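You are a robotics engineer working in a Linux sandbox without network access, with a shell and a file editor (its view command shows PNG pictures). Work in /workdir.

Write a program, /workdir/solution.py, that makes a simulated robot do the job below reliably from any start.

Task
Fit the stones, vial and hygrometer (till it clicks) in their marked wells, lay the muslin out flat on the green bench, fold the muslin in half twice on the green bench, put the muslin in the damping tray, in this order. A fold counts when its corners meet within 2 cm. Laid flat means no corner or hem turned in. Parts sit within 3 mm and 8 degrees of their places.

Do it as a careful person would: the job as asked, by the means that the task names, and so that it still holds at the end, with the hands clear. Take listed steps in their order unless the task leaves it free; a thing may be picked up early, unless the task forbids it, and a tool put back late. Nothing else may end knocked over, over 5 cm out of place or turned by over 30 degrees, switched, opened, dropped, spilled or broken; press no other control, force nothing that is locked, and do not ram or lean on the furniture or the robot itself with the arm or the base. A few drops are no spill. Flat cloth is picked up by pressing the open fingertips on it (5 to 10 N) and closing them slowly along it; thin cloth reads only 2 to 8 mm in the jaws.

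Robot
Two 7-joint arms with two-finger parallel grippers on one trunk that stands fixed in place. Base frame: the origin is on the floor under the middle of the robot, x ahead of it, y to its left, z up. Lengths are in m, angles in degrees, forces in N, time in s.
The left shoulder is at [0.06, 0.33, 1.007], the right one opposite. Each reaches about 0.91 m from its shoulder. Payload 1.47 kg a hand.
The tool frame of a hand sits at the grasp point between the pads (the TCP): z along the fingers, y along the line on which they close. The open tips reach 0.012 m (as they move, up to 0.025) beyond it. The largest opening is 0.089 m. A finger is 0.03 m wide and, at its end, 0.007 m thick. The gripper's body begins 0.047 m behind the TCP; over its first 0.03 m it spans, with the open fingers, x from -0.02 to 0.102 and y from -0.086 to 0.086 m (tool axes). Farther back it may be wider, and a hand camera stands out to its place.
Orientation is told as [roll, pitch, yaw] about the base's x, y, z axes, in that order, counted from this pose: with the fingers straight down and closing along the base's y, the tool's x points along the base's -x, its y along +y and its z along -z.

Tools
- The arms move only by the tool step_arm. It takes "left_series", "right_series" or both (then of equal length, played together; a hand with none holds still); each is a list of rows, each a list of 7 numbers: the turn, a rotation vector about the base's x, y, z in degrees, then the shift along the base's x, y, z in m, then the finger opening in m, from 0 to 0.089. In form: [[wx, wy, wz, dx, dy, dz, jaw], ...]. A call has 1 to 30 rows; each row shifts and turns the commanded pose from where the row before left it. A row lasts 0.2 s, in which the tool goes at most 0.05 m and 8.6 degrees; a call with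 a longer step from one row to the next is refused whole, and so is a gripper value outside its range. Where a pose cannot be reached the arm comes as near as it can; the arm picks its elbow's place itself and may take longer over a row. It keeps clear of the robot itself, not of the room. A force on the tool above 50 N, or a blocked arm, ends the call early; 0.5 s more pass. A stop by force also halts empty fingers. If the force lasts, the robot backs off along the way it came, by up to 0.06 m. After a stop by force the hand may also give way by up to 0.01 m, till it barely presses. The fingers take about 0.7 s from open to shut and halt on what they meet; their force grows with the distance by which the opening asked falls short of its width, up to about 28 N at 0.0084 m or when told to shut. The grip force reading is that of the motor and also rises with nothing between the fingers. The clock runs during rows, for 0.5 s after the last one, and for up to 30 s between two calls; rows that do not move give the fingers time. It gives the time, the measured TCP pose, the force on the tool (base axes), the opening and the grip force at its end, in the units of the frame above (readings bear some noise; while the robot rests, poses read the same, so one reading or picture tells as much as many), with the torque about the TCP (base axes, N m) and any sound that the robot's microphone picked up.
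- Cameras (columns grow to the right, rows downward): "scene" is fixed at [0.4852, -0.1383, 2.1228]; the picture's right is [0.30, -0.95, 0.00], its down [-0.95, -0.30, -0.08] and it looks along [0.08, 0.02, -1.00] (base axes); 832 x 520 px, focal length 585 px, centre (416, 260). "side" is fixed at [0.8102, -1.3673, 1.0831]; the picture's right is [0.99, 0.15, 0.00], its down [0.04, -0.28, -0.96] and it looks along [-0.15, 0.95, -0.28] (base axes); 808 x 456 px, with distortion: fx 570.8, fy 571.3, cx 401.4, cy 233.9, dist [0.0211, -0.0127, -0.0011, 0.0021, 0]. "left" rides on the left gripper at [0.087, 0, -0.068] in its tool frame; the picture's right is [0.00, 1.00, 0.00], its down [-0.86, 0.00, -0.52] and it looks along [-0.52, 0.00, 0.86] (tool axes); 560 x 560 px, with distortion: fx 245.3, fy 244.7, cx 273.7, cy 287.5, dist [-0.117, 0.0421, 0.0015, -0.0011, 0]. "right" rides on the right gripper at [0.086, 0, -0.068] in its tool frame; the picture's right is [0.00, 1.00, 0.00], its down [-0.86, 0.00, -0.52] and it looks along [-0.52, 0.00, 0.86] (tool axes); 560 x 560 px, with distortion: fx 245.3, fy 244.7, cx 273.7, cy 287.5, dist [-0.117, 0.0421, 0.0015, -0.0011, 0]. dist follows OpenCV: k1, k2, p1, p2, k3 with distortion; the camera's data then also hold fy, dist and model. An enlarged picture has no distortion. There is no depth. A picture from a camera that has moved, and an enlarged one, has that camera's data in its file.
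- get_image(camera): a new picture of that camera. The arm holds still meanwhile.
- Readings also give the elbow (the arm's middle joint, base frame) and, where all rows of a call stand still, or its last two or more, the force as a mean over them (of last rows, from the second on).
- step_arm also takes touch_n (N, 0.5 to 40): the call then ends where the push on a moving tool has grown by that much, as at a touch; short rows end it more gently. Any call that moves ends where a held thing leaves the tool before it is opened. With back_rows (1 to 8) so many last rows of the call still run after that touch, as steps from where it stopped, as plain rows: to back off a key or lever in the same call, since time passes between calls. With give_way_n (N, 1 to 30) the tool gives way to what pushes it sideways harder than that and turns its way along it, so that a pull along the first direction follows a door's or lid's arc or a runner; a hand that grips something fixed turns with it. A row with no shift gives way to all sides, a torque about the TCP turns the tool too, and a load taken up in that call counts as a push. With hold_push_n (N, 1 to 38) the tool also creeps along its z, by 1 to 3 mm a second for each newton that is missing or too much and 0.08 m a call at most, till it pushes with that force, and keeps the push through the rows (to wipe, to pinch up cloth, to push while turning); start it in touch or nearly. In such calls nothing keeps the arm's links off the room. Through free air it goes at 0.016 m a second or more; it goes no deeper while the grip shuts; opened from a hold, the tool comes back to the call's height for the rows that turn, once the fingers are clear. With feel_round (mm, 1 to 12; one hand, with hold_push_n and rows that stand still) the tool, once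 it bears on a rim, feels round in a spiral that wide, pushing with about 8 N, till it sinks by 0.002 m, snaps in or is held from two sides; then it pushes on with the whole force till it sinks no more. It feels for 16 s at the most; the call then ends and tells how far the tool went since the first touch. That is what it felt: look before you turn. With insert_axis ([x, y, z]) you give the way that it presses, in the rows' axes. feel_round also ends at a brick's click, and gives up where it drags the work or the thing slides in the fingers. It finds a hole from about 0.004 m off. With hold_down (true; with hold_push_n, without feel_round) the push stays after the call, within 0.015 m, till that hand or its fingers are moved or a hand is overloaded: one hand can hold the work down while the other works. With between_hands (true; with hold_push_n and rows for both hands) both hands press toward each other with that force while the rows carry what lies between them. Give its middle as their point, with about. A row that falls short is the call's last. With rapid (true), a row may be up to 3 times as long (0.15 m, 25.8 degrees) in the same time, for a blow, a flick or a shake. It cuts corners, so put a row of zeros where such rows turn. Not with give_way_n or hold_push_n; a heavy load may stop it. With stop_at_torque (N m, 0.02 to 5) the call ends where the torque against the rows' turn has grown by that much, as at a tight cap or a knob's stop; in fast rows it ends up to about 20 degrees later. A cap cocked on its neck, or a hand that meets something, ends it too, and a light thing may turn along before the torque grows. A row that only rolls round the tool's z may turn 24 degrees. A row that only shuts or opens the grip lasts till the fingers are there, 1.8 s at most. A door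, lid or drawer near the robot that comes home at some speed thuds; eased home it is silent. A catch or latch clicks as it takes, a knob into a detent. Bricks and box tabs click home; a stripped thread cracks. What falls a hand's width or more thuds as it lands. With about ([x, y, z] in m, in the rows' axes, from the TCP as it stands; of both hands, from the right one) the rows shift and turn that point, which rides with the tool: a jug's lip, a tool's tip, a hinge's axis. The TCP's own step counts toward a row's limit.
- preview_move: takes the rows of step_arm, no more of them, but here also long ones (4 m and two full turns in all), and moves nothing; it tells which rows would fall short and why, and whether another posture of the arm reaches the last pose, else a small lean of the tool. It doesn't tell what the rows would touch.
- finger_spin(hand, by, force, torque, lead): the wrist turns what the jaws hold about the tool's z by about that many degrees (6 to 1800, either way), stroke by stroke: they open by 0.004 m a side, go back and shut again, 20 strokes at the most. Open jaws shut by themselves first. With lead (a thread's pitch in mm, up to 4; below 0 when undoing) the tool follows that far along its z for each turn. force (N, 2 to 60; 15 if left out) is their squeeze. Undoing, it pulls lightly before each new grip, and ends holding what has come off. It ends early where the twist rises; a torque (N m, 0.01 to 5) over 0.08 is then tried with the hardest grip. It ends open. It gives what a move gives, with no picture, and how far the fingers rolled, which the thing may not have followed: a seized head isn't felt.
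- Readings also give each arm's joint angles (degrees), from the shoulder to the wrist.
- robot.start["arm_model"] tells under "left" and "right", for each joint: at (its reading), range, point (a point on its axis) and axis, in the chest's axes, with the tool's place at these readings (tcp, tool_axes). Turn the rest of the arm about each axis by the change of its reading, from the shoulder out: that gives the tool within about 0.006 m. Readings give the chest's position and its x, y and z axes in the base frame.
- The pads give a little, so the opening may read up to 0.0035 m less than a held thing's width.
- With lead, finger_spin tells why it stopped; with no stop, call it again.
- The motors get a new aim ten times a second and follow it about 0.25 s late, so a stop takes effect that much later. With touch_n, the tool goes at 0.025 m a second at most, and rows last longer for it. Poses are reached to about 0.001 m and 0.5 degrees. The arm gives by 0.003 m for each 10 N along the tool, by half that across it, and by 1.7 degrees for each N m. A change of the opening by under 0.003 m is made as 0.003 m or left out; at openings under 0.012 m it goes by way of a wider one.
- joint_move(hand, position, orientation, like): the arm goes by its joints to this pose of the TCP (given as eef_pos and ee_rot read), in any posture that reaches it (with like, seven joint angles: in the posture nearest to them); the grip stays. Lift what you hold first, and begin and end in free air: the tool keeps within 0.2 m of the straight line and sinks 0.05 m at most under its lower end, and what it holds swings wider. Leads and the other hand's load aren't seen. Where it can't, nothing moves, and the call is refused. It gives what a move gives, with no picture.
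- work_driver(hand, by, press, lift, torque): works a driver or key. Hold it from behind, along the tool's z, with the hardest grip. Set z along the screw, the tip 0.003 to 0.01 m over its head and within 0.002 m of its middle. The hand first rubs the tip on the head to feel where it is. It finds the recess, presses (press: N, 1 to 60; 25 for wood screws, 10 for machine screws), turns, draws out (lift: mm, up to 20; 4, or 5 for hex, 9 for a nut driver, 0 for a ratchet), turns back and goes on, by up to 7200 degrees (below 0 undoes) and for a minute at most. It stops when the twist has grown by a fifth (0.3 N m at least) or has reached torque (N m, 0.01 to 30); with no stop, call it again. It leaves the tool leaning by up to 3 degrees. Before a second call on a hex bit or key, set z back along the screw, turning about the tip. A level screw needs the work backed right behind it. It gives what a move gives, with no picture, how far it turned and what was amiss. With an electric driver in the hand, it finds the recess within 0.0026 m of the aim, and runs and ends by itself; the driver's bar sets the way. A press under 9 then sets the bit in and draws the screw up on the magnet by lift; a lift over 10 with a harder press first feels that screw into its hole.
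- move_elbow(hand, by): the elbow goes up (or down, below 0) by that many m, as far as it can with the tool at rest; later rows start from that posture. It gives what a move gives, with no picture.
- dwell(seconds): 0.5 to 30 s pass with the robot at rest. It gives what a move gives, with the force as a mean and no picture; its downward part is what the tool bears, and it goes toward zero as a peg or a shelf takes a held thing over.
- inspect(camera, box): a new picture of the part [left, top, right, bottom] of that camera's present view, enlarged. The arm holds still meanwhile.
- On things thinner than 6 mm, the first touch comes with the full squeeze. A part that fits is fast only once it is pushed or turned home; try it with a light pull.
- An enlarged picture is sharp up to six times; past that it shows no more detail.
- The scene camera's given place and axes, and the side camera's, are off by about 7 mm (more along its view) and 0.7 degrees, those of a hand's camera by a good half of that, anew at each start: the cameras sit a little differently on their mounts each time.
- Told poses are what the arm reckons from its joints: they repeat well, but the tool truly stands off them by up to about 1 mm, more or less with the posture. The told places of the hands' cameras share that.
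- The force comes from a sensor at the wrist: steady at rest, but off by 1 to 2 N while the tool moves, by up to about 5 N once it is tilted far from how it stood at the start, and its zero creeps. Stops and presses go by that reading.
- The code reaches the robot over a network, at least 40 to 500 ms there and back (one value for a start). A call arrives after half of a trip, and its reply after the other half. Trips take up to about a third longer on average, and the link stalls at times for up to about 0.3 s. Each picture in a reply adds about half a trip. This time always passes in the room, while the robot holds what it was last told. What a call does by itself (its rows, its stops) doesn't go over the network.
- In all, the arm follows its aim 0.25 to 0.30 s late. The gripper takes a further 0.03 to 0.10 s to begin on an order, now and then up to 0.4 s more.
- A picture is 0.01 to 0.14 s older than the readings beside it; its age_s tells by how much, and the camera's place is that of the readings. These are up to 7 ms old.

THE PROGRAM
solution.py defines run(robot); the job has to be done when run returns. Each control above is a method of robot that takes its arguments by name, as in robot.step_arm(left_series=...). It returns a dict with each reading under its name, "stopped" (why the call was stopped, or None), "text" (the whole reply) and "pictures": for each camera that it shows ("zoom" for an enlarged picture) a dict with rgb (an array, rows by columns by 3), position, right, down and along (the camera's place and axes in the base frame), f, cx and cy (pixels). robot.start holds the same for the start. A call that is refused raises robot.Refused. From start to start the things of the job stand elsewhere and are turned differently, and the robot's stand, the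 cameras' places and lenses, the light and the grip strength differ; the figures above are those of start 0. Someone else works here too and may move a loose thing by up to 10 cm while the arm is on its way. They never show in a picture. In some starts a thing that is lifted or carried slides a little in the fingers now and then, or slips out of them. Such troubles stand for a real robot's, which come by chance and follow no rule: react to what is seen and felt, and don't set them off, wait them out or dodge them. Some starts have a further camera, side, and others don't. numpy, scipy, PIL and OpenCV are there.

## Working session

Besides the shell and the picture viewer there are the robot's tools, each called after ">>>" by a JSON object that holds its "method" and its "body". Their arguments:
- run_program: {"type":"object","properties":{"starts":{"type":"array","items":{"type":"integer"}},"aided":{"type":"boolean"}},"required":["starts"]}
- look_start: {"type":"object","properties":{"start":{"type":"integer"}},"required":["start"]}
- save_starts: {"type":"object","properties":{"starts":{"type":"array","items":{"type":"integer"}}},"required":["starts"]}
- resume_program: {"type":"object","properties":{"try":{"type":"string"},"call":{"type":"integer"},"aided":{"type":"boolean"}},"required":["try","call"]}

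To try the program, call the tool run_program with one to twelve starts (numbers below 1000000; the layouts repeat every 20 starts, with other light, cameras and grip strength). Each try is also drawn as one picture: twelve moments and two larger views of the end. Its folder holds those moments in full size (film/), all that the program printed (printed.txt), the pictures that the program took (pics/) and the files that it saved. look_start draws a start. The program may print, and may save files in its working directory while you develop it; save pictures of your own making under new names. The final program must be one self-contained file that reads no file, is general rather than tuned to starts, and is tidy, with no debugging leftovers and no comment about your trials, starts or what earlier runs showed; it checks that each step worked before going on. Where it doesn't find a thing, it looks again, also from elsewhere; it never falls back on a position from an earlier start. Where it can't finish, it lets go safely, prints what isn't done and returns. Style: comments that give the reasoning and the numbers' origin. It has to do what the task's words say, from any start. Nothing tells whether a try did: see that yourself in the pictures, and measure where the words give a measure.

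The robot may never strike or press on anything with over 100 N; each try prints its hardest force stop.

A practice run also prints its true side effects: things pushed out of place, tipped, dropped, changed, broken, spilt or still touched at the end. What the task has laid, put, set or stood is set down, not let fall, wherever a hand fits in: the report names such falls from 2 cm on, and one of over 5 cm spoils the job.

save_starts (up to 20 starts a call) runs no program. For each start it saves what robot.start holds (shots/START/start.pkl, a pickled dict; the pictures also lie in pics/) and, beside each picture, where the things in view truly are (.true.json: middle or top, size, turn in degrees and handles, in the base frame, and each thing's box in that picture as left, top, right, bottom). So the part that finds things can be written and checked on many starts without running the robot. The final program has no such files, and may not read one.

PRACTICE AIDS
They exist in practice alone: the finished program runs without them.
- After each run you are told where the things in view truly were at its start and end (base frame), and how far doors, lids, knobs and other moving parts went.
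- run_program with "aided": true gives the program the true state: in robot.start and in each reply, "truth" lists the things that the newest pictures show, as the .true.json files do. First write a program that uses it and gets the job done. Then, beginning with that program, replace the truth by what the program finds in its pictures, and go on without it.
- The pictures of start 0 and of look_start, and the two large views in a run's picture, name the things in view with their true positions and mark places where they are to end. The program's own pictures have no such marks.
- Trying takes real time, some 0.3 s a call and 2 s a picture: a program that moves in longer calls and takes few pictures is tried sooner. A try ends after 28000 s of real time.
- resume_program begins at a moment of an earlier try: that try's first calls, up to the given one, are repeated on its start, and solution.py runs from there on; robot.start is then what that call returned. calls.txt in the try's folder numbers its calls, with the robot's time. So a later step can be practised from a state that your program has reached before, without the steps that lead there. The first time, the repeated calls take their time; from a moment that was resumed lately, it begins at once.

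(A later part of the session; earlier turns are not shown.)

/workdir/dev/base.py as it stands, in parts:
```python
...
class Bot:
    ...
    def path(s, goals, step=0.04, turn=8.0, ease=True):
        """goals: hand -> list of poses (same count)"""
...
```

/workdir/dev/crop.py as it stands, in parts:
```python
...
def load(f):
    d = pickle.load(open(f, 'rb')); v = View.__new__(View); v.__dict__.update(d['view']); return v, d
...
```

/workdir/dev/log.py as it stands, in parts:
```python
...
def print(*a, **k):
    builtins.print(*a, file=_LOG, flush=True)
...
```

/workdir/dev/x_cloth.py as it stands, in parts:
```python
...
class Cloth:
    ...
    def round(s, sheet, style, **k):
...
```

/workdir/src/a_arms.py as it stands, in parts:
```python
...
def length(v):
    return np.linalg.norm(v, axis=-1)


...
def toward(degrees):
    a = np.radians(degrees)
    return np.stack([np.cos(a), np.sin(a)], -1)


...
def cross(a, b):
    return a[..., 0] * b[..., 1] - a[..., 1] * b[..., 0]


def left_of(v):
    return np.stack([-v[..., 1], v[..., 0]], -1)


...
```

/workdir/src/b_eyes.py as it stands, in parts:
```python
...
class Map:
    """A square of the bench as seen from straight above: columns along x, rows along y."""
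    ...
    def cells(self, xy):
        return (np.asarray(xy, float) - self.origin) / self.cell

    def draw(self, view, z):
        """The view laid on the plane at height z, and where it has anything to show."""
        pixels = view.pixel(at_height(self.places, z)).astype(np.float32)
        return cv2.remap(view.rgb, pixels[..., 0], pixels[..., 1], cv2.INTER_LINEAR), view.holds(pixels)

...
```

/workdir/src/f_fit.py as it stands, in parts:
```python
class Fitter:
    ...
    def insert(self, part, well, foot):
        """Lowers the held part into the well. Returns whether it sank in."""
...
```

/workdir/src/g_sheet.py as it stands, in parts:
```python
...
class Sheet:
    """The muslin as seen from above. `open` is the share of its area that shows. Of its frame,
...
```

```bash
cd /workdir && for s in 100 101 105 106 107 108 109 113; do d=runs/020_start$s; echo "== $s"; grep -E "^layout|^LOOK|LOST|excess" $d/log.txt | sed -e 's/, /,/g' | cut -c1-130 | head -17; done
```

```text
== 100
layout 0 0.008 0.014 False 0.005
LOOK 1  t239 a0.21 0.21 size [112,137,152,239] gaps [15,5,0,40] dent 30 true [78,94,101,164,169,246]
LOOK 2 one t270 a0.45 0.43 size [200,208,201,467] gaps [55,9,17,51] dent 25 true [84,156,189,264,267,349]
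LOOK 3 rough< t308 a0.62 0.59 size [182,375,391,173] gaps [2,0,76,12] dent 66 true [118,186,263,276,311,407]
LOOK 4 hem> t350 a1.00 0.94 size [333,324,357,341] gaps [10,8,10,5] dent 11 true [297,312,327,341,428,474]
LOOK 5 ironnr t369 a1.00 0.96 size [332,329,359,339] gaps [0,8,9,5] dent 10 true [300,312,331,354,441,474]
LOOK 6 ironfl t388 a1.02 0.97 size [329,338,351,347] gaps [0,7,15,1] dent 6 true [314,314,331,351,451,474]
LOOK 7 ironfl t408 a1.02 0.97 size [331,336,351,349] gaps [1,7,17,1] dent 5 true [309,314,330,352,447,474]
LOOK 8 hem> t453 a1.01 0.97 size [331,330,353,352] gaps [2,5,17,2] dent 4 true [302,320,334,350,440,481]
LOOK 9 ironfl t472 a1.02 0.97 size [331,334,349,356] gaps [3,5,17,2] dent 4 true [306,316,335,354,443,483]
LOOK 10 ironfl t492 a1.02 0.97 size [333,335,346,355] gaps [3,5,16,3] dent 4 true [307,314,335,354,442,482]
LOOK 11 hem> t536 a1.03 0.98 size [334,333,354,353] gaps [3,4,18,2] dent 4 true [305,322,335,351,443,484]
LOOK 12 ironfl t554 a1.01 0.96 size [333,329,338,361] gaps [5,7,12,4] dent 8 true [301,308,337,354,439,478]
LOOK 13 ironfl t575 a1.03 0.98 size [331,338,353,355] gaps [4,5,18,3] dent 5 true [309,316,335,353,445,482]
LOOK 14 hem> t619 a1.03 0.99 size [334,338,357,349] gaps [4,4,17,4] dent 8 true [306,319,335,353,443,484]
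LOOK 15 ironfl t638 a1.04 0.99 size [333,338,356,354] gaps [4,4,18,3] dent 6 true [307,320,335,353,445,484]
LOOK 16 ironfl t658 a1.03 0.99 size [335,336,356,351] gaps [4,4,17,3] dent 4 true [307,317,336,354,444,484]
== 101
layout 1 0.005 0.012 False -0.004
LOOK 1  t213 a0.16 0.16 size [88,132,183,127] gaps [8,42,16,0] dent 43 true [97,100,111,115,132,184]
LOOK 2 one t238 a0.38 0.36 size [125,176,256,208] gaps [0,14,52,0] dent 67 true [88,145,149,177,230,254]
LOOK 3  t267 a0.37 0.36 size [131,182,248,226] gaps [0,13,59,0] dent 58 true [75,142,152,176,239,251]
LOOK 4  t296 a0.38 0.36 size [121,171,250,197] gaps [0,11,53,0] dent 70 true [62,144,161,166,235,260]
LOOK 5  t325 a0.38 0.36 size [122,164,242,204] gaps [0,13,47,0] dent 70 true [70,141,162,167,229,258]
LOOK 6 one t354 a0.40 0.38 size [286,141,145,355] gaps [68,5,0,0] dent 45 true [101,126,156,180,200,256]
LOOK 7 rough< t390 a0.70 0.66 size [355,200,230,356] gaps [0,47,56,0] dent 49 true [121,197,290,307,347,354]
LOOK 8 rough> t426 a0.59 0.56 size [128,408,368,194] gaps [0,2,0,99] dent 60 true [154,202,214,267,332,361]
LOOK 9 hem< t466 a0.84 0.8 size [283,351,403,248] gaps [3,65,19,0] dent 54 true [217,296,319,327,337,473]
LOOK 10  t494 a0.85 0.82 size [292,353,408,247] gaps [0,73,19,0] dent 53 true [224,291,318,331,338,472]
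LOOK 11  t520 a0.86 0.83 size [290,358,393,280] gaps [0,64,28,12] dent 52 true [233,291,292,319,341,474]
LOOK 12 hem< t558 a0.79 0.75 size [254,319,358,295] gaps [0,28,11,11] dent 26 true [196,273,279,315,332,413]
LOOK 13 one t586 a0.47 0.45 size [276,221,586,174] gaps [0,107,56,3] dent 44 true [106,175,196,282,307,453]
LOOK 14 rough< t622 a0.94 0.9 size [311,339,371,309] gaps [18,20,9,8] dent 11 true [266,293,321,348,386,473]
LOOK 15 hem> t659 a1.00 0.97 size [327,330,359,342] gaps [21,9,3,4] dent 3 true [312,312,323,348,438,477]
LOOK 16 ironnr t677 a1.00 0.97 size [328,331,354,344] gaps [19,7,2,3] dent 3 true [309,315,326,345,438,475]
== 105
layout 5 0.008 0.012 True -0.004
LOOK 1  t207 a0.20 0.19 size [94,151,255,152] gaps [18,50,17,9] dent 39 true [71,78,90,160,166,237]
LOOK 2 one t234 a0.29 0.27 size [128,117,278,212] gaps [0,12,26,12] dent 40 true [63,75,124,144,144,156]
LOOK 3 rough< t270 a0.52 0.5 size [152,334,191,299] gaps [0,0,26,42] dent 55 true [16,174,190,225,226,321]
LOOK 4 rough< t302 a0.55 0.52 size [186,353,407,137] gaps [0,108,17,0] dent 50 true [29,177,195,228,252,317]
LOOK 5 hem> t340 a0.95 0.91 size [325,328,347,326] gaps [8,18,0,6] dent 10 true [290,331,337,341,447,471]
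LOOK 6 ironfr t356 a0.97 0.92 size [328,328,353,325] gaps [9,6,0,7] dent 14 true [304,331,338,345,460,471]
LOOK 7 ironnr t372 a0.98 0.92 size [330,328,355,324] gaps [4,6,0,7] dent 14 true [308,331,346,347,462,480]
LOOK 8 hem< t407 a1.02 0.97 size [330,331,355,350] gaps [2,2,0,2] dent 3 true [323,331,347,354,476,483]
LOOK 9  t448 a0.52 0.52 size [169,169,357,357] gaps [0,4,2,15] dent 2 true [1,9,350,351,356,357]
   excess [[4.0,9.0],[4.0,9.0]]
LOOK 10 fold1 t480 a0.28 0.26 size [185,169,184,182] gaps [5,8,14,1] dent 2 true [5,15,18,24,26,28]
   excess [[20.0,10.0],[4.0,8.0]]
LOOK 11 fold2 t482 a0.28 0.26 size [185,169,184,181] gaps [5,9,14,1] dent 3 true [5,15,18,24,26,28]
LOOK 12 one t509 a0.24 0.21 size [194,120,225,207] gaps [61,6,13,0] dent 27 true [23,36,71,74,79,86]
LOOK 13 one t537 a0.21 0.2 size [162,129,327,127] gaps [1,49,36,1] dent 37 true [43,50,72,79,98,106]
LOOK 14 one t563 a0.30 0.28 size [154,167,341,130] gaps [0,0,74,10] dent 47 true [67,120,140,171,177,288]
== 106
layout 6 0.008 0.014 False 0.005
LOOK 1  t347 a0.18 0.18 size [133,97,227,147] gaps [30,14,9,9] dent 25 true [50,62,101,148,157,206]
LOOK 2 one t375 a0.34 0.31 size [205,155,325,156] gaps [7,66,27,16] dent 37 true [62,73,131,173,186,224]
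LOOK 3 one t403 a0.34 0.34 size [171,102,199,333] gaps [0,0,11,1] dent 78 true [110,129,184,209,312,383]
LOOK 4 rough< t440 a0.65 0.63 size [271,271,198,486] gaps [0,44,94,1] dent 91 true [137,215,260,332,345,459]
LOOK 5 hem> t478 a1.01 0.97 size [330,333,342,358] gaps [2,1,3,4] dent 4 true [329,331,343,353,473,487]
LOOK 6  t513 a0.52 0.51 size [166,168,360,356] gaps [0,3,4,16] dent 2 true [11,13,341,351,354,364]
   excess [[1.0,12.0],[4.0,8.0]]
LOOK 7 fold1 t515 a0.52 0.51 size [165,167,360,356] gaps [0,3,4,15] dent 2 true [11,13,341,351,354,364]
LOOK 8  t542 a0.52 0.5 size [166,166,364,358] gaps [1,0,8,12] dent 2 true [17,19,334,349,351,366]
LOOK 9 rough> t576 a0.51 0.49 size [208,264,168,471] gaps [0,65,63,0] dent 43 true [22,157,324,325,331,342]
LOOK 10 rough> t614 a0.70 0.67 size [215,248,358,346] gaps [8,0,21,4] dent 3 true [113,168,271,334,343,353]
LOOK 11 hem< t653 a1.00 0.96 size [326,338,357,344] gaps [4,24,8,1] dent 17 true [278,326,329,356,420,487]
LOOK 12 ironfr t670 a1.00 0.96 size [328,336,356,344] gaps [4,28,6,1] dent 11 true [276,325,329,355,419,486]
LOOK 13 hem< t706 a1.02 0.98 size [336,334,356,347] gaps [3,23,3,1] dent 3 true [306,318,329,356,436,487]
LOOK 14 ironfr t723 a1.01 0.97 size [327,337,356,346] gaps [3,23,4,2] dent 4 true [295,314,331,355,429,484]
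LOOK 15 ironfr t739 a1.02 0.98 size [331,337,345,355] gaps [2,20,4,1] dent 2 true [303,317,332,354,434,486]
== 107
layout 7 0.005 0.012 False -0.004
LOOK 1  t218 a0.17 0.16 size [108,84,231,172] gaps [16,13,13,13] dent 22 true [55,94,116,157,182,230]
LOOK 2 one t246 a0.34 0.32 size [205,112,403,222] gaps [2,65,22,15] dent 40 true [43,73,218,223,282,282]
LOOK 3 rough< t283 a0.63 0.6 size [231,190,346,355] gaps [21,9,7,1] dent 11 true [117,204,287,326,343,372]
LOOK 4 hem> t320 a1.02 0.97 size [337,325,353,355] gaps [6,12,0,5] dent 3 true [322,324,334,351,452,489]
LOOK 5 ironfr t336 a1.03 0.99 size [336,326,356,355] gaps [4,2,1,6] dent 3 true [326,332,346,351,469,489]
LOOK 6  t379 a0.53 0.52 size [167,169,360,360] gaps [0,2,3,1] dent 2 true [9,16,342,345,354,357]
   excess [[3.0,12.0],[5.0,12.0]]
LOOK 7 fold1 t380 a0.53 0.52 size [167,169,360,359] gaps [0,2,3,1] dent 2 true [9,16,342,345,354,357]
LOOK 8  t406 a0.53 0.5 size [169,165,361,360] gaps [1,3,3,2] dent 2 true [11,16,343,345,355,357]
   LOST None [0.0,0.0019]
LOOK 9 rough> t443 a0.22 0.21 size [219,101,160,186] gaps [53,15,0,13] dent 29 true [48,85,86,118,153,194]
LOOK 10 one t471 a0.33 0.31 size [187,124,237,321] gaps [55,0,30,1] dent 22 true [64,117,154,174,270,289]
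LOOK 11 rough> t508 a0.54 0.51 size [203,178,338,314] gaps [10,6,9,7] dent 9 true [111,200,233,260,329,368]
LOOK 12 rough< t543 a0.99 0.94 size [326,335,345,354] gaps [17,2,9,19] dent 11 true [303,319,333,335,447,465]
LOOK 13 ironnl t560 a1.00 0.96 size [324,336,342,356] gaps [11,1,9,4] dent 9 true [317,325,331,342,449,481]
LOOK 14 ironnr t578 a1.02 0.98 size [326,335,353,353] gaps [0,2,10,3] dent 3 true [323,332,342,349,470,482]
== 108
layout 8 0.008 0.012 True 0.005
LOOK 1  t204 a0.18 0.18 size [93,169,243,124] gaps [3,63,0,0] dent 56 true [74,121,141,160,163,233]
LOOK 2 one t231 a0.29 0.27 size [110,295,152,345] gaps [0,0,139,2] dent 56 true [68,79,140,181,193,222]
LOOK 3  t258 a0.29 0.28 size [154,298,233,322] gaps [30,3,139,1] dent 38 true [73,79,138,191,200,243]
LOOK 4  t286 a0.29 0.28 size [150,238,247,255] gaps [24,0,81,1] dent 28 true [76,85,135,194,202,252]
LOOK 5  t314 a0.30 0.29 size [146,229,249,245] gaps [19,0,69,2] dent 27 true [77,87,136,196,205,256]
LOOK 6 one t343 a0.40 0.39 size [161,161,279,467] gaps [25,0,30,42] dent 22 true [112,161,188,270,293,437]
LOOK 7 rough< t375 a0.55 0.51 size [408,173,572,186] gaps [1,219,18,0] dent 89 true [165,168,213,303,333,438]
   LOST None [0.002,0.0]
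LOOK 8 rough> t410 a0.22 0.21 size [154,129,161,177] gaps [13,41,0,3] dent 28 true [20,62,109,111,124,127]
LOOK 9 one t437 a0.26 0.24 size [142,118,184,238] gaps [23,28,26,0] dent 56 true [58,70,105,122,149,162]
LOOK 10 rough< t476 a0.33 0.32 size [163,160,210,278] gaps [1,49,0,6] dent 76 true [69,109,164,235,278,294]
LOOK 11  t502 a0.36 0.35 size [166,194,221,321] gaps [5,55,0,23] dent 76 true [67,139,191,231,276,315]
LOOK 12  t529 a0.37 0.36 size [175,202,233,322] gaps [9,61,0,28] dent 81 true [67,159,210,235,281,328]
LOOK 13  t553 a0.37 0.36 size [163,208,228,343] gaps [7,55,0,36] dent 78 true [67,156,210,238,284,337]
LOOK 14 one t581 a0.33 0.31 size [189,110,280,203] gaps [0,45,11,9] dent 48 true [49,88,158,166,176,199]
LOOK 15 rough< t621 a0.51 0.48 size [189,276,372,145] gaps [0,0,17,40] dent 56 true [32,220,222,237,245,308]
== 109
layout 9 0.008 0.014 False -0.004
LOOK 1  t227 a0.21 0.2 size [220,129,181,295] gaps [48,8,102,14] dent 26 true [56,85,95,145,177,229]
LOOK 2 one t257 a0.34 0.33 size [212,129,395,242] gaps [1,69,22,27] dent 40 true [84,89,250,254,262,293]
   LOST stopped in row 5 (right hand): the held thing left the tool; the commanded pose is now the measured one [0.0031,0.0]
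LOOK 3 rough< t302 a0.18 0.18 size [148,144,143,180] gaps [35,9,33,16] dent 18 true [30,67,70,92,133,157]
LOOK 4 one t332 a0.33 0.31 size [173,163,324,166] gaps [30,45,0,0] dent 33 true [10,108,117,160,170,267]
LOOK 5 rough> t369 a0.50 0.46 size [130,329,376,185] gaps [17,0,0,78] dent 70 true [126,136,213,227,260,289]
LOOK 6  t398 a0.53 0.49 size [113,342,382,198] gaps [0,0,0,76] dent 72 true [139,160,230,262,293,334]
LOOK 7  t428 a0.56 0.53 size [144,320,399,203] gaps [20,0,0,57] dent 70 true [139,181,235,269,313,354]
LOOK 8 hem< t468 a0.83 0.79 size [257,328,319,340] gaps [29,0,2,3] dent 26 true [249,270,295,328,387,421]
LOOK 9 hem< t510 a0.92 0.88 size [321,315,324,338] gaps [13,6,5,3] dent 19 true [268,283,328,345,394,463]
LOOK 10 hem> t553 a0.99 0.95 size [323,339,367,331] gaps [31,11,6,7] dent 10 true [288,308,332,351,415,484]
LOOK 11 hem> t594 a1.00 0.95 size [324,336,362,338] gaps [33,12,2,6] dent 14 true [288,313,332,347,421,480]
LOOK 12 hem> t637 a0.97 0.93 size [326,318,364,339] gaps [32,14,0,9] dent 12 true [288,312,314,344,405,481]
LOOK 13 hem< t679 a0.97 0.93 size [317,335,336,357] gaps [40,17,4,5] dent 27 true [256,291,297,328,395,430]
LOOK 14 one t709 a0.53 0.51 size [327,185,332,261] gaps [69,30,20,1] dent 31 true [123,140,169,223,327,343]
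LOOK 15 rough> t746 a0.82 0.79 size [261,289,329,356] gaps [10,5,7,12] dent 21 true [227,292,316,344,414,423]
== 113
layout 13 0.005 0.012 False -0.004
LOOK 1  t180 a0.16 0.16 size [115,108,268,144] gaps [43,24,20,11] dent 25 true [78,101,102,159,162,237]
LOOK 2 one t205 a0.37 0.34 size [164,235,429,138] gaps [0,14,59,0] dent 41 true [57,78,165,201,219,247]
LOOK 3  t212 a0.37 0.34 size [161,240,431,139] gaps [0,14,64,0] dent 40 true [57,78,165,201,219,247]
LOOK 4  t219 a0.37 0.34 size [163,237,429,138] gaps [0,14,61,0] dent 41 true [57,78,165,201,219,247]
LOOK 5  t226 a0.37 0.34 size [165,237,433,138] gaps [0,14,62,0] dent 41 true [57,78,165,201,219,247]
LOOK 6 one t254 a0.38 0.35 size [193,142,324,218] gaps [17,12,27,1] dent 21 true [78,106,108,117,176,219]
LOOK 7 rough> t289 a0.61 0.56 size [257,267,163,409] gaps [7,22,54,14] dent 58 true [134,140,201,241,273,308]
LOOK 8 hem< t327 a0.73 0.7 size [213,360,332,257] gaps [0,42,33,3] dent 63 true [195,195,275,332,336,349]
LOOK 9 hem> t362 a0.90 0.86 size [281,311,350,349] gaps [4,16,0,4] dent 12 true [254,295,303,342,412,433]
LOOK 10 hem> t400 a0.91 0.86 size [289,307,355,344] gaps [4,19,0,5] dent 10 true [261,299,308,338,420,433]
LOOK 11 hem> t435 a1.01 0.96 size [337,328,347,354] gaps [5,23,7,4] dent 3 true [303,309,326,350,432,477]
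LOOK 12 ironfr t450 a1.01 0.96 size [329,337,355,348] gaps [5,25,5,4] dent 4 true [302,317,326,347,434,478]
LOOK 13 ironfr t466 a1.01 0.96 size [325,340,357,346] gaps [3,25,5,4] dent 8 true [306,318,327,344,437,477]
LOOK 14 hem> t504 a0.99 0.94 size [335,329,357,336] gaps [6,23,4,5] dent 5 true [289,331,335,337,443,470]
LOOK 15 ironfr t520 a1.01 0.97 size [334,332,354,347] gaps [4,16,2,5] dent 5 true [307,330,336,342,452,478]
LOOK 16 ironfr t536 a1.02 0.97 size [330,335,353,351] gaps [3,10,3,5] dent 8 true [319,328,337,345,461,480]
```

```bash
cd /workdir && for s in 101 108 109 113; do d=runs/020_start$s; echo "== $s"; grep -vE "^   (seen|near|well|STOP|TEXT)|^stone|^vial|^hygro|^push|^fingers|^mount" $d/log.txt | sed -e 's/, /,/g' -e 's/ size .*//' | cut -c1-110 | head -42; done
```

```text
== 101
   spot 1.24
   spot 1.27
   fit 270 1.0 0.11
   spot 1.15
   fit 270 0.99 0.11
   spot 1.14
   fit 270 0.98 0.13
   spot 0.87
   fit 205 1.0 0.1
layout 1 0.005 0.012 False -0.004
   fit 270 0.99 0.17
   fit 171 1.0 0.07
   fit 155 0.99 0.15
   fit 260 0.99 0.17
   fit 169 0.99 0.09
   fit 153 0.99 0.14
   fit 249 0.99 0.17
   fit 173 0.98 0.14
   fit 162 0.96 0.15
   fit 238 0.99 0.2
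   fit 118 0.99 0.1
   fit 118 0.97 0.14
   fit 221 0.97 0.2
   fit 151 0.77 0.22
   fit 149 0.79 0.16
   fit 208 0.96 0.24
band -0.206 0.402 middle 0.098 near 0.3
   unwind right [75.0,-79.1,-56.3,123.2,-60.6,110.9,26.9]
LOOK 1  t213 a0.16 0.16
   shift left [-8.  1.] 0.76
   widths [0.0023] [[0.536,0.341]] [170]
LOOK 2 one t238 a0.38 0.36
   shift left [-9. -6.] 0.97
   shift right [ 0. -1.] 0.96
   widths [0.005,0.0] [[0.612,0.291],[0.458,0.07]] [170,97]
LOOK 3  t267 a0.37 0.36
   shift left [0. 0.] 0.96
   shift right [0. 0.] 0.95
   widths [0.002,0.0] [[0.57,0.258],[0.453,0.065]] [255,100]
LOOK 4  t296 a0.38 0.36
   shift left [1. 0.] 0.97
   shift right [1. 0.] 0.96
== 108
   spot 1.1
   spot 1.17
   fit 270 1.0 0.12
   spot 1.03
   fit 270 1.0 0.08
   spot 1.14
   fit 269 0.98 0.13
   spot 1.14
   fit 262 1.0 0.11
layout 8 0.008 0.012 True 0.005
   fit 270 1.0 0.17
   fit 172 0.99 0.09
   fit 158 1.0 0.1
   fit 259 1.0 0.15
   fit 171 1.0 0.07
   fit 157 0.97 0.09
   fit 244 1.0 0.17
   fit 175 0.95 0.12
   fit 162 0.97 0.12
   fit 231 0.97 0.2
   fit 122 0.98 0.07
   fit 115 0.97 0.13
   fit 216 0.95 0.19
   fit 159 0.76 0.28
   fit 140 0.74 0.27
   fit 202 0.94 0.22
band -0.215 0.398 middle 0.091 near 0.3
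   unwind right [70.3,-72.3,-58.4,124.0,-56.4,104.3,23.4]
LOOK 1  t204 a0.18 0.18
   shift left [  0. -16.] 0.83
   widths [0.002] [[0.659,0.255]] [251]
LOOK 2 one t231 a0.29 0.27
   shift left [-5.  2.] 0.97
   shift right [1. 1.] 0.95
   widths [0.0,0.0003] [[0.678,0.289],[0.464,0.108]] [116,160]
LOOK 3  t258 a0.29 0.28
   shift left [-4.  3.] 0.96
   shift right [ 0. -2.] 0.96
   widths [0.0,0.0007] [[0.673,0.292],[0.45,0.103]] [124,149]
LOOK 4  t286 a0.29 0.28
   shift left [-4.  3.] 0.96
   shift right [ 1. -1.] 0.94
== 109
   spot 1.19
   spot 1.28
   fit 270 1.0 0.14
   spot 1.04
   fit 270 1.0 0.1
   spot 1.14
   fit 270 0.97 0.16
   spot 0.87
   fit 202 1.0 0.12
layout 9 0.008 0.014 False -0.004
   fit 270 1.0 0.16
   fit 172 0.99 0.1
   fit 158 0.99 0.12
   fit 258 1.0 0.16
   fit 165 1.0 0.09
   fit 153 0.99 0.12
   fit 245 1.0 0.14
   fit 171 0.96 0.07
   fit 152 0.95 0.13
   fit 231 0.99 0.17
   fit 117 0.99 0.09
   fit 118 0.97 0.12
   fit 212 0.97 0.19
   fit 141 0.73 0.19
   fit 127 0.81 0.2
   fit 196 0.94 0.23
band -0.061 0.45 middle 0.149 near 0.3
   unwind right [52.1,-47.2,-59.4,127.1,-39.4,83.5,8.7]
LOOK 1  t227 a0.21 0.2
   shift left [-1. -6.] 0.95
   widths [0.0024] [[0.472,0.399]] [248]
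LOOK 2 one t257 a0.34 0.33
   shift left [-3. -2.] 0.95
   shift right [ 1. -1.] 0.99
   widths [0.0031,0.0012] [[0.642,0.352],[0.495,0.138]] [189,96]
   span 0.295 [0.0031,0.0007]
   LOST stopped in row 5 (right hand): the held thing left the tool; the commanded pose is now the measured on
LOOK 3 rough< t302 a0.18 0.18
   shift left [ 1. -3.] 0.96
   widths [0.0017] [[0.444,0.268]] [108]
LOOK 4 one t332 a0.33 0.31
   shift left [-6. -8.] 0.95
== 113
   spot 1.13
   spot 1.19
   fit 270 1.0 0.12
   spot 1.11
   fit 270 1.0 0.1
   spot 0.72
   fit 184 1.0 0.1
   spot 1.12
   fit 267 1.0 0.13
layout 13 0.005 0.012 False -0.004
   fit 270 0.99 0.17
   fit 172 0.96 0.16
   fit 173 0.89 0.17
   fit 259 0.98 0.18
   fit 156 0.94 0.14
   fit 157 0.95 0.18
   fit 247 0.98 0.19
   fit 145 0.97 0.13
   fit 134 0.96 0.18
   fit 236 0.98 0.17
   fit 147 0.97 0.11
   fit 132 0.95 0.13
   fit 224 0.98 0.2
   fit 107 1.0 0.15
   fit 90 0.99 0.14
   fit 209 0.97 0.19
band -0.03 0.45 middle 0.18 near 0.3
LOOK 1  t180 a0.16 0.16
   shift left [-7. -6.] 0.87
   widths [0.0021] [[0.52,0.349]] [214]
LOOK 2 one t205 a0.37 0.34
   shift left [-20. -11.] 0.77
LOOK 3  t212 a0.37 0.34
   shift left [-20. -11.] 0.77
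LOOK 4  t219 a0.37 0.34
   shift left [-20. -11.] 0.77
LOOK 5  t226 a0.37 0.34
   shift left [3. 1.] 0.99
   widths [0.0015] [[0.563,0.34]] [256]
LOOK 6 one t254 a0.38 0.35
   shift left [-2. -4.] 0.9
   shift right [-9.  1.] 0.87
```

```bash
cd /workdir && python dev/rows.py v/m1.png 250 8 runs/020_start105/plans.png@0:16 runs/020_start106/plans.png@0:16 2>&1 | tail -3; cat dev/rows.py dev/crop.py; cat runs/020_start105/printed.txt | head -20
```

```text
import sys, cv2, numpy as np
# rows.py out size cols plans.png... : each run starts a new row
out, size, cols = sys.argv[1], int(sys.argv[2]), int(sys.argv[3]); R=[]
for f in sys.argv[4:]:
    f, _, sl = f.partition('@')
    im=cv2.imread(f)
    if im is None: continue
    T=[im[i:i+375,j:j+375] for i in range(0,im.shape[0],375) for j in range(0,1500,375)]
    T=[cv2.resize(t,(size,size),interpolation=cv2.INTER_AREA) for t in T if t.any()]
    for k, t in enumerate(T): cv2.putText(t, '%s:%d' % (f.split('start')[1].split('/')[0], k + 1), (3, size - 5), 0, 0.4, (255, 255, 255), 1)
    if sl: T = eval('T[%s]' % sl)
    R += [T[i:i+cols] for i in range(0, len(T), cols)]
cv2.imwrite(out,np.vstack([np.hstack(r+[r[0]*0]*(cols-len(r))) for r in R]))
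import sys, pickle, numpy as np, cv2
exec(open('src/a_arms.py').read()); exec(open('src/b_eyes.py').read()); exec(open('src/g_sheet.py').read())
def load(f):
    d = pickle.load(open(f, 'rb')); v = View.__new__(View); v.__dict__.update(d['view']); return v, d
if __name__ == '__main__':
    R = []
    for run, k, looks in (('017_start7', None, (2, 3, 4, 5, 8)), ('017_start3', None, (4, 5, 6, 7, 8)), ('017_start0', None, (3, 5, 6, 7, 8)), ('017_start1', None, (3, 4, 5, 7, 8))):
        row = []
        v, d = load(f'runs/{run}/look{looks[-1]}.pkl'); C = np.array(d['truth']['own_corners']); k = C[:, 2].argmax()
        if run[-1] in '01': k = np.argmax(C[:, 1] - C[:, 0])
        for i in looks:
            v, d = load(f'runs/{run}/look{i}.pkl'); p = np.array(d['truth']['own_corners'][k])
            plan = Map(p[:2], 0.06, 0.0004); im = plan.draw(v, p[2])[0]
            cv2.circle(im, (150, 150), 3, (0, 0, 255), -1); im = np.ascontiguousarray(im[::-1])
            cv2.putText(im, '%s %d z%.3f' % (run[-1], i, p[2]), (4, 16), 0, 0.6, (255, 255, 0), 1); row.append(im)
        R.append(np.hstack(row))
    cv2.imwrite('v/c.png', np.vstack(R)[..., ::-1])
```

View /workdir/v/m1.png

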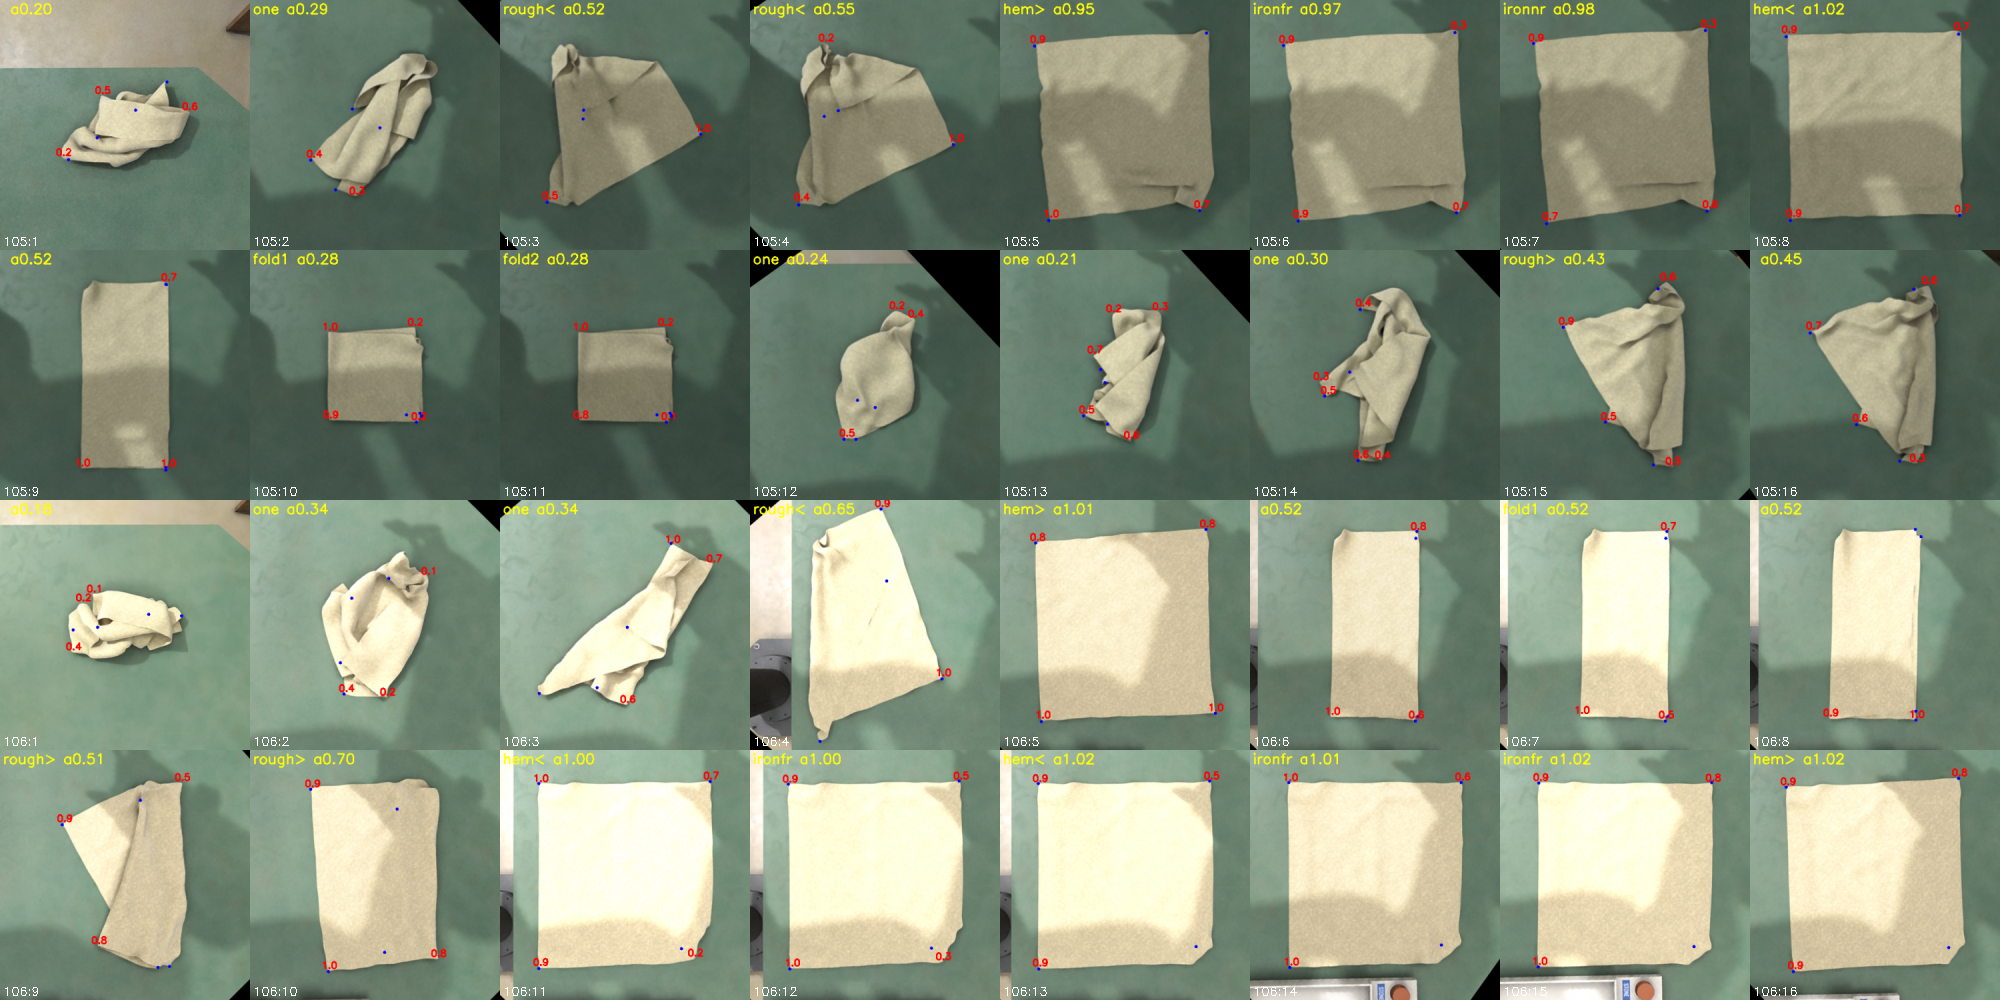

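```bash
cd /workdir && cat > dev/corn.py <<'E'
import sys; sys.path.insert(0,'dev')
from crop import *
# corn.py out run:corner:looks ...
R=[]
for spec in sys.argv[2:]:
    run,k,looks=spec.split(':'); row=[]
    for i in eval(looks):
        v,d=load(f'runs/{run}/look{i}.pkl'); p=np.array(d['truth']['own_corners'][int(k)])
        plan=Map(p[:2],0.06,0.0005); im=plan.draw(v,p[2])[0]
        cv2.circle(im,(120,120),3,(0,0,255),-1); im=np.ascontiguousarray(im[::-1])
        cv2.putText(im,'%s %d %s z%.0f'%(run[-3:],i,d['tag'],(p[2]-.73)*1e3),(4,16),0,0.55,(255,0,0),1); row.append(im)
    R.append(row)
n=max(map(len,R))
cv2.imwrite(sys.argv[1],np.vstack([np.hstack(r+[r[0]*0]*(n-len(r))) for r in R])[...,::-1])
E
python - <<'E'
import sys; sys.path.insert(0,'dev')
from crop import *
import glob
v,d=load('runs/020_start105/look10.pkl'); print(d['truth'])
for s in (100,101,113):
    n=len(glob.glob(f'runs/020_start{s}/look*.pkl'))
    print(s)
    for i in range(3,n+1):
        v,d=load(f'runs/020_start{s}/look{i}.pkl'); C=np.array(d['truth']['own_corners'])
        sh=Sheet(d['outline'])
        if sh.open>0.9: print(' ',i,d['tag'],'z',((C[:,2]-.73)*1e3).round().astype(int).tolist(),'in',[int(1e3*length(sh.frame-c[:2]).min()) for c in C], 'ccw' if cross(C[1,:2]-C[0,:2],C[2,:2]-C[1,:2])>0 else 'cw')
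E
```

```text
{'name': 'muslin', 'centre': [0.497, 0.099, 0.734], 'corners': [[0.58, 0.013, 0.731], [0.572, 0.194, 0.731], [0.41, 0.181, 0.747], [0.41, 0.016, 0.731]], 'top_z': 0.755, 'own_corners': [[0.58, 0.013, 0.731], [0.589, 0.025, 0.732], [0.587, 0.03, 0.731], [0.561, 0.027, 0.731]], 'lies_open': 0.26}
100
  4 hem> z [1, 5, 3, 1] in [9, 11, 5, 35] cw
  5 ironnr z [1, 7, 3, 1] in [8, 0, 4, 35] cw
  6 ironfl z [1, 7, 3, 1] in [9, 1, 2, 34] cw
  7 ironfl z [1, 7, 3, 1] in [9, 1, 2, 38] cw
  8 hem> z [1, 5, 4, 1] in [8, 1, 2, 39] cw
  9 ironfl z [1, 6, 4, 1] in [8, 2, 1, 38] cw
  10 ironfl z [1, 6, 4, 1] in [7, 3, 3, 37] cw
  11 hem> z [1, 6, 3, 1] in [6, 3, 1, 39] cw
  12 ironfl z [1, 6, 4, 1] in [11, 5, 3, 35] cw
  13 ironfl z [1, 6, 3, 1] in [9, 4, 2, 41] cw
  14 hem> z [3, 7, 4, 1] in [8, 3, 2, 39] cw
  15 ironfl z [4, 6, 4, 1] in [8, 4, 2, 40] cw
  16 ironfl z [4, 7, 4, 1] in [8, 4, 2, 39] cw
  17 hem> z [4, 5, 4, 1] in [9, 4, 1, 39] cw
  18 ironfl z [4, 7, 4, 1] in [9, 3, 1, 39] cw
  19 ironfl z [4, 7, 4, 1] in [9, 4, 1, 40] cw
  20 hem> z [4, 6, 3, 1] in [7, 4, 1, 41] cw
  21 ironfl z [4, 6, 3, 1] in [8, 4, 2, 42] cw
  22 ironfl z [4, 6, 3, 1] in [8, 4, 2, 41] cw
  23 hem> z [7, 6, 3, 1] in [4, 5, 4, 42] cw
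  24 ironfl z [6, 6, 3, 1] in [5, 4, 1, 42] cw
  25 ironfl z [6, 6, 3, 1] in [6, 4, 1, 42] cw
  26 hem> z [7, 6, 3, 1] in [7, 4, 1, 42] cw
  27 ironfl z [7, 6, 3, 1] in [7, 5, 2, 42] cw
  28 ironfl z [7, 6, 3, 1] in [7, 5, 2, 40] cw
  29 hem> z [6, 6, 3, 1] in [7, 4, 1, 42] cw
  30 ironfl z [6, 6, 3, 1] in [7, 5, 2, 42] cw
  31 ironfl z [6, 6, 3, 1] in [8, 4, 2, 42] cw
  32 hem> z [5, 6, 3, 1] in [11, 4, 1, 41] cw
  33 ironfl z [5, 6, 3, 1] in [11, 4, 2, 40] cw
  34 ironfl z [5, 6, 3, 1] in [10, 5, 4, 39] cw
  35 hem> z [6, 6, 3, 1] in [10, 4, 2, 43] cw
  36 ironfl z [6, 6, 3, 1] in [11, 5, 3, 39] cw
  37 ironfl z [6, 6, 3, 1] in [10, 4, 2, 40] cw
  38 hem> z [5, 6, 3, 1] in [11, 5, 1, 40] cw
  39 ironfl z [5, 7, 3, 1] in [11, 5, 1, 39] cw
  40 ironfl z [5, 6, 3, 1] in [11, 5, 2, 41] cw
  41 ironfr z [6, 5, 3, 1] in [4, 5, 3, 41] cw
  44 hem> z [1, 1, 1, 19] in [8, 47, 1, 26] ccw
  45 ironfr z [1, 1, 1, 19] in [5, 43, 0, 27] ccw
101
  14 rough< z [1, 4, 4, 1] in [19, 48, 12, 6] cw
  15 hem> z [1, 1, 6, 1] in [9, 37, 8, 1] cw
  16 ironnr z [1, 1, 6, 1] in [7, 39, 6, 3] cw
  17 ironnr z [1, 1, 6, 1] in [6, 38, 6, 3] cw
  18 ironfr z [1, 1, 6, 1] in [4, 35, 8, 4] cw
  19 hem< z [1, 1, 1, 1] in [0, 38, 14, 9] cw
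  20 ironnr z [1, 1, 1, 1] in [0, 39, 14, 9] cw
  21 ironnr z [1, 1, 1, 1] in [0, 38, 11, 9] cw
  22 ironnl z [1, 1, 1, 1] in [1, 36, 16, 11] cw
  23 ironnl z [1, 1, 1, 1] in [0, 36, 12, 10] cw
  24 ironfl z [1, 1, 1, 1] in [0, 34, 8, 5] cw
  25 hem< z [1, 1, 1, 1] in [0, 37, 1, 2] cw
  26 ironnr z [1, 1, 1, 1] in [0, 38, 2, 2] cw
  27 ironnr z [1, 1, 1, 1] in [1, 38, 1, 2] cw
  28 hem< z [1, 1, 1, 1] in [3, 38, 0, 3] cw
  29 ironnr z [1, 1, 1, 1] in [1, 36, 1, 4] cw
  30 ironnr z [1, 1, 1, 1] in [2, 35, 1, 4] cw
  31 hem< z [1, 1, 1, 1] in [4, 37, 2, 4] cw
  32 ironnr z [1, 1, 1, 1] in [3, 38, 2, 4] cw
  33 ironnr z [1, 1, 1, 1] in [3, 38, 2, 4] cw
  34 hem< z [1, 1, 1, 1] in [3, 36, 1, 4] cw
  35 ironnr z [1, 1, 1, 1] in [3, 36, 0, 5] cw
  36 ironnr z [1, 1, 1, 1] in [5, 36, 1, 5] cw
  37 hem< z [1, 1, 1, 1] in [7, 38, 0, 6] cw
  38 ironnr z [1, 1, 1, 1] in [3, 38, 2, 6] cw
  39 ironnr z [1, 1, 1, 1] in [4, 40, 1, 6] cw
  40 ironfl z [1, 1, 1, 1] in [5, 40, 2, 1] cw
  41 hem< z [3, 1, 1, 1] in [4, 37, 2, 4] cw
  42 ironnr z [1, 1, 1, 1] in [5, 37, 1, 4] cw
  43 ironnr z [1, 1, 1, 1] in [3, 38, 0, 4] cw
  44 hem< z [1, 1, 1, 1] in [3, 34, 8, 8] cw
  45 ironnr z [1, 1, 10, 1] in [4, 35, 5, 5] cw
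113
  9 hem> z [1, 8, 1, 1] in [28, 5, 1, 46] cw
  10 hem> z [1, 9, 1, 11] in [28, 7, 2, 44] cw
  11 hem> z [1, 8, 1, 6] in [2, 5, 9, 45] cw
  12 ironfr z [1, 8, 1, 5] in [2, 5, 9, 46] cw
  13 ironfr z [1, 9, 1, 5] in [3, 5, 9, 46] cw
  14 hem> z [1, 8, 1, 1] in [3, 6, 14, 33] cw
  15 ironfr z [1, 8, 1, 1] in [2, 6, 4, 27] cw
  16 ironfr z [1, 8, 1, 1] in [1, 5, 3, 18] cw
  17 hem> z [1, 8, 1, 1] in [1, 5, 3, 19] cw
  18 ironfr z [1, 8, 1, 1] in [4, 4, 5, 18] cw
  19 ironfr z [1, 8, 1, 1] in [1, 5, 4, 17] cw
  25 rough> z [1, 14, 1, 1] in [11, 9, 31, 43] cw
  26 hem< z [1, 11, 1, 1] in [38, 4, 7, 40] cw
  27 ironfr z [1, 10, 1, 1] in [36, 4, 8, 41] cw
  28 ironfr z [1, 10, 1, 1] in [35, 4, 7, 41] cw
  29 ironnr z [1, 10, 1, 1] in [42, 4, 9, 41] cw
  30 ironnr z [1, 10, 1, 1] in [47, 4, 10, 42] cw
  31 ironfl z [1, 10, 1, 1] in [46, 2, 3, 40] cw
  32 hem> z [1, 10, 10, 1] in [8, 6, 7, 27] cw
  33 ironfr z [1, 10, 10, 1] in [8, 6, 7, 24] cw
  34 ironfr z [1, 11, 1, 1] in [7, 7, 6, 18] cw
  35 ironnr z [1, 10, 2, 1] in [1, 5, 6, 18] cw
  36 hem> z [1, 10, 1, 1] in [4, 8, 3, 24] cw
  37 ironfr z [1, 10, 1, 1] in [2, 6, 4, 24] cw
  38 ironfr z [1, 10, 1, 1] in [0, 6, 7, 20] cw
  39 hem> z [1, 10, 1, 1] in [3, 6, 12, 21] cw
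  40 ironfr z [1, 10, 1, 1] in [0, 6, 9, 20] cw
  41 ironfr z [1, 10, 1, 1] in [1, 5, 10, 20] cw
  42 hem> z [1, 10, 4, 1] in [2, 8, 3, 25] cw
  43 ironfr z [1, 10, 5, 1] in [0, 6, 9, 21] cw
```

```bash
cd /workdir && cat > dev/pinches.py <<'E'
import sys,re,glob; sys.path.insert(0,'dev')
from crop import *
# crops of the places pinched, failed ones first
good,bad=[],[]
for run in sorted(glob.glob(sys.argv[1])):
    look=None; seen=set()
    for line in open(run+'/log.txt'):
        m=re.match(r'LOOK (\d+)',line)
        if m: look=int(m.group(1))
        m=re.match(r'   widths (\[.*?\]) (\[\[.*\]\]) (\[.*\])',line)
        if m and look:
            W,P,Y=map(eval,m.groups()); v,d=load(f'{run}/look{look}.pkl')
            for w,p,y in zip(W,P,Y):
                plan=Map(p,0.07,0.0007); im=plan.draw(v,0.735)[0]
                way=toward(y+90); ac=left_of(way)
                for s in (-1,1):
                    q=np.array(p)+s*way*0.0235+np.array([[-1,-1],[1,-1],[1,1],[-1,1]])@np.array([way*0.0035,ac*0.015])
                    cv2.polylines(im,[plan.cells(q).astype(np.int32)],True,(255,0,0),1)
                im=np.ascontiguousarray(im[::-1]); cv2.putText(im,'%s:%d w%.1f'%(run[-3:],look,w*1e3),(3,14),0,0.5,(0,0,255),1)
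                (bad if w<0.0013 else good).append(im)
print(len(good),len(bad))
S=bad[:int(sys.argv[2])]; S+= [S[0]*0]*(-len(S)%9)
cv2.imwrite('v/c.png',np.vstack([np.hstack(S[i:i+9]) for i in range(0,len(S),9)])[...,::-1])
E
python dev/pinches.py 'runs/020_start*' 45
```

```text
271 31
```

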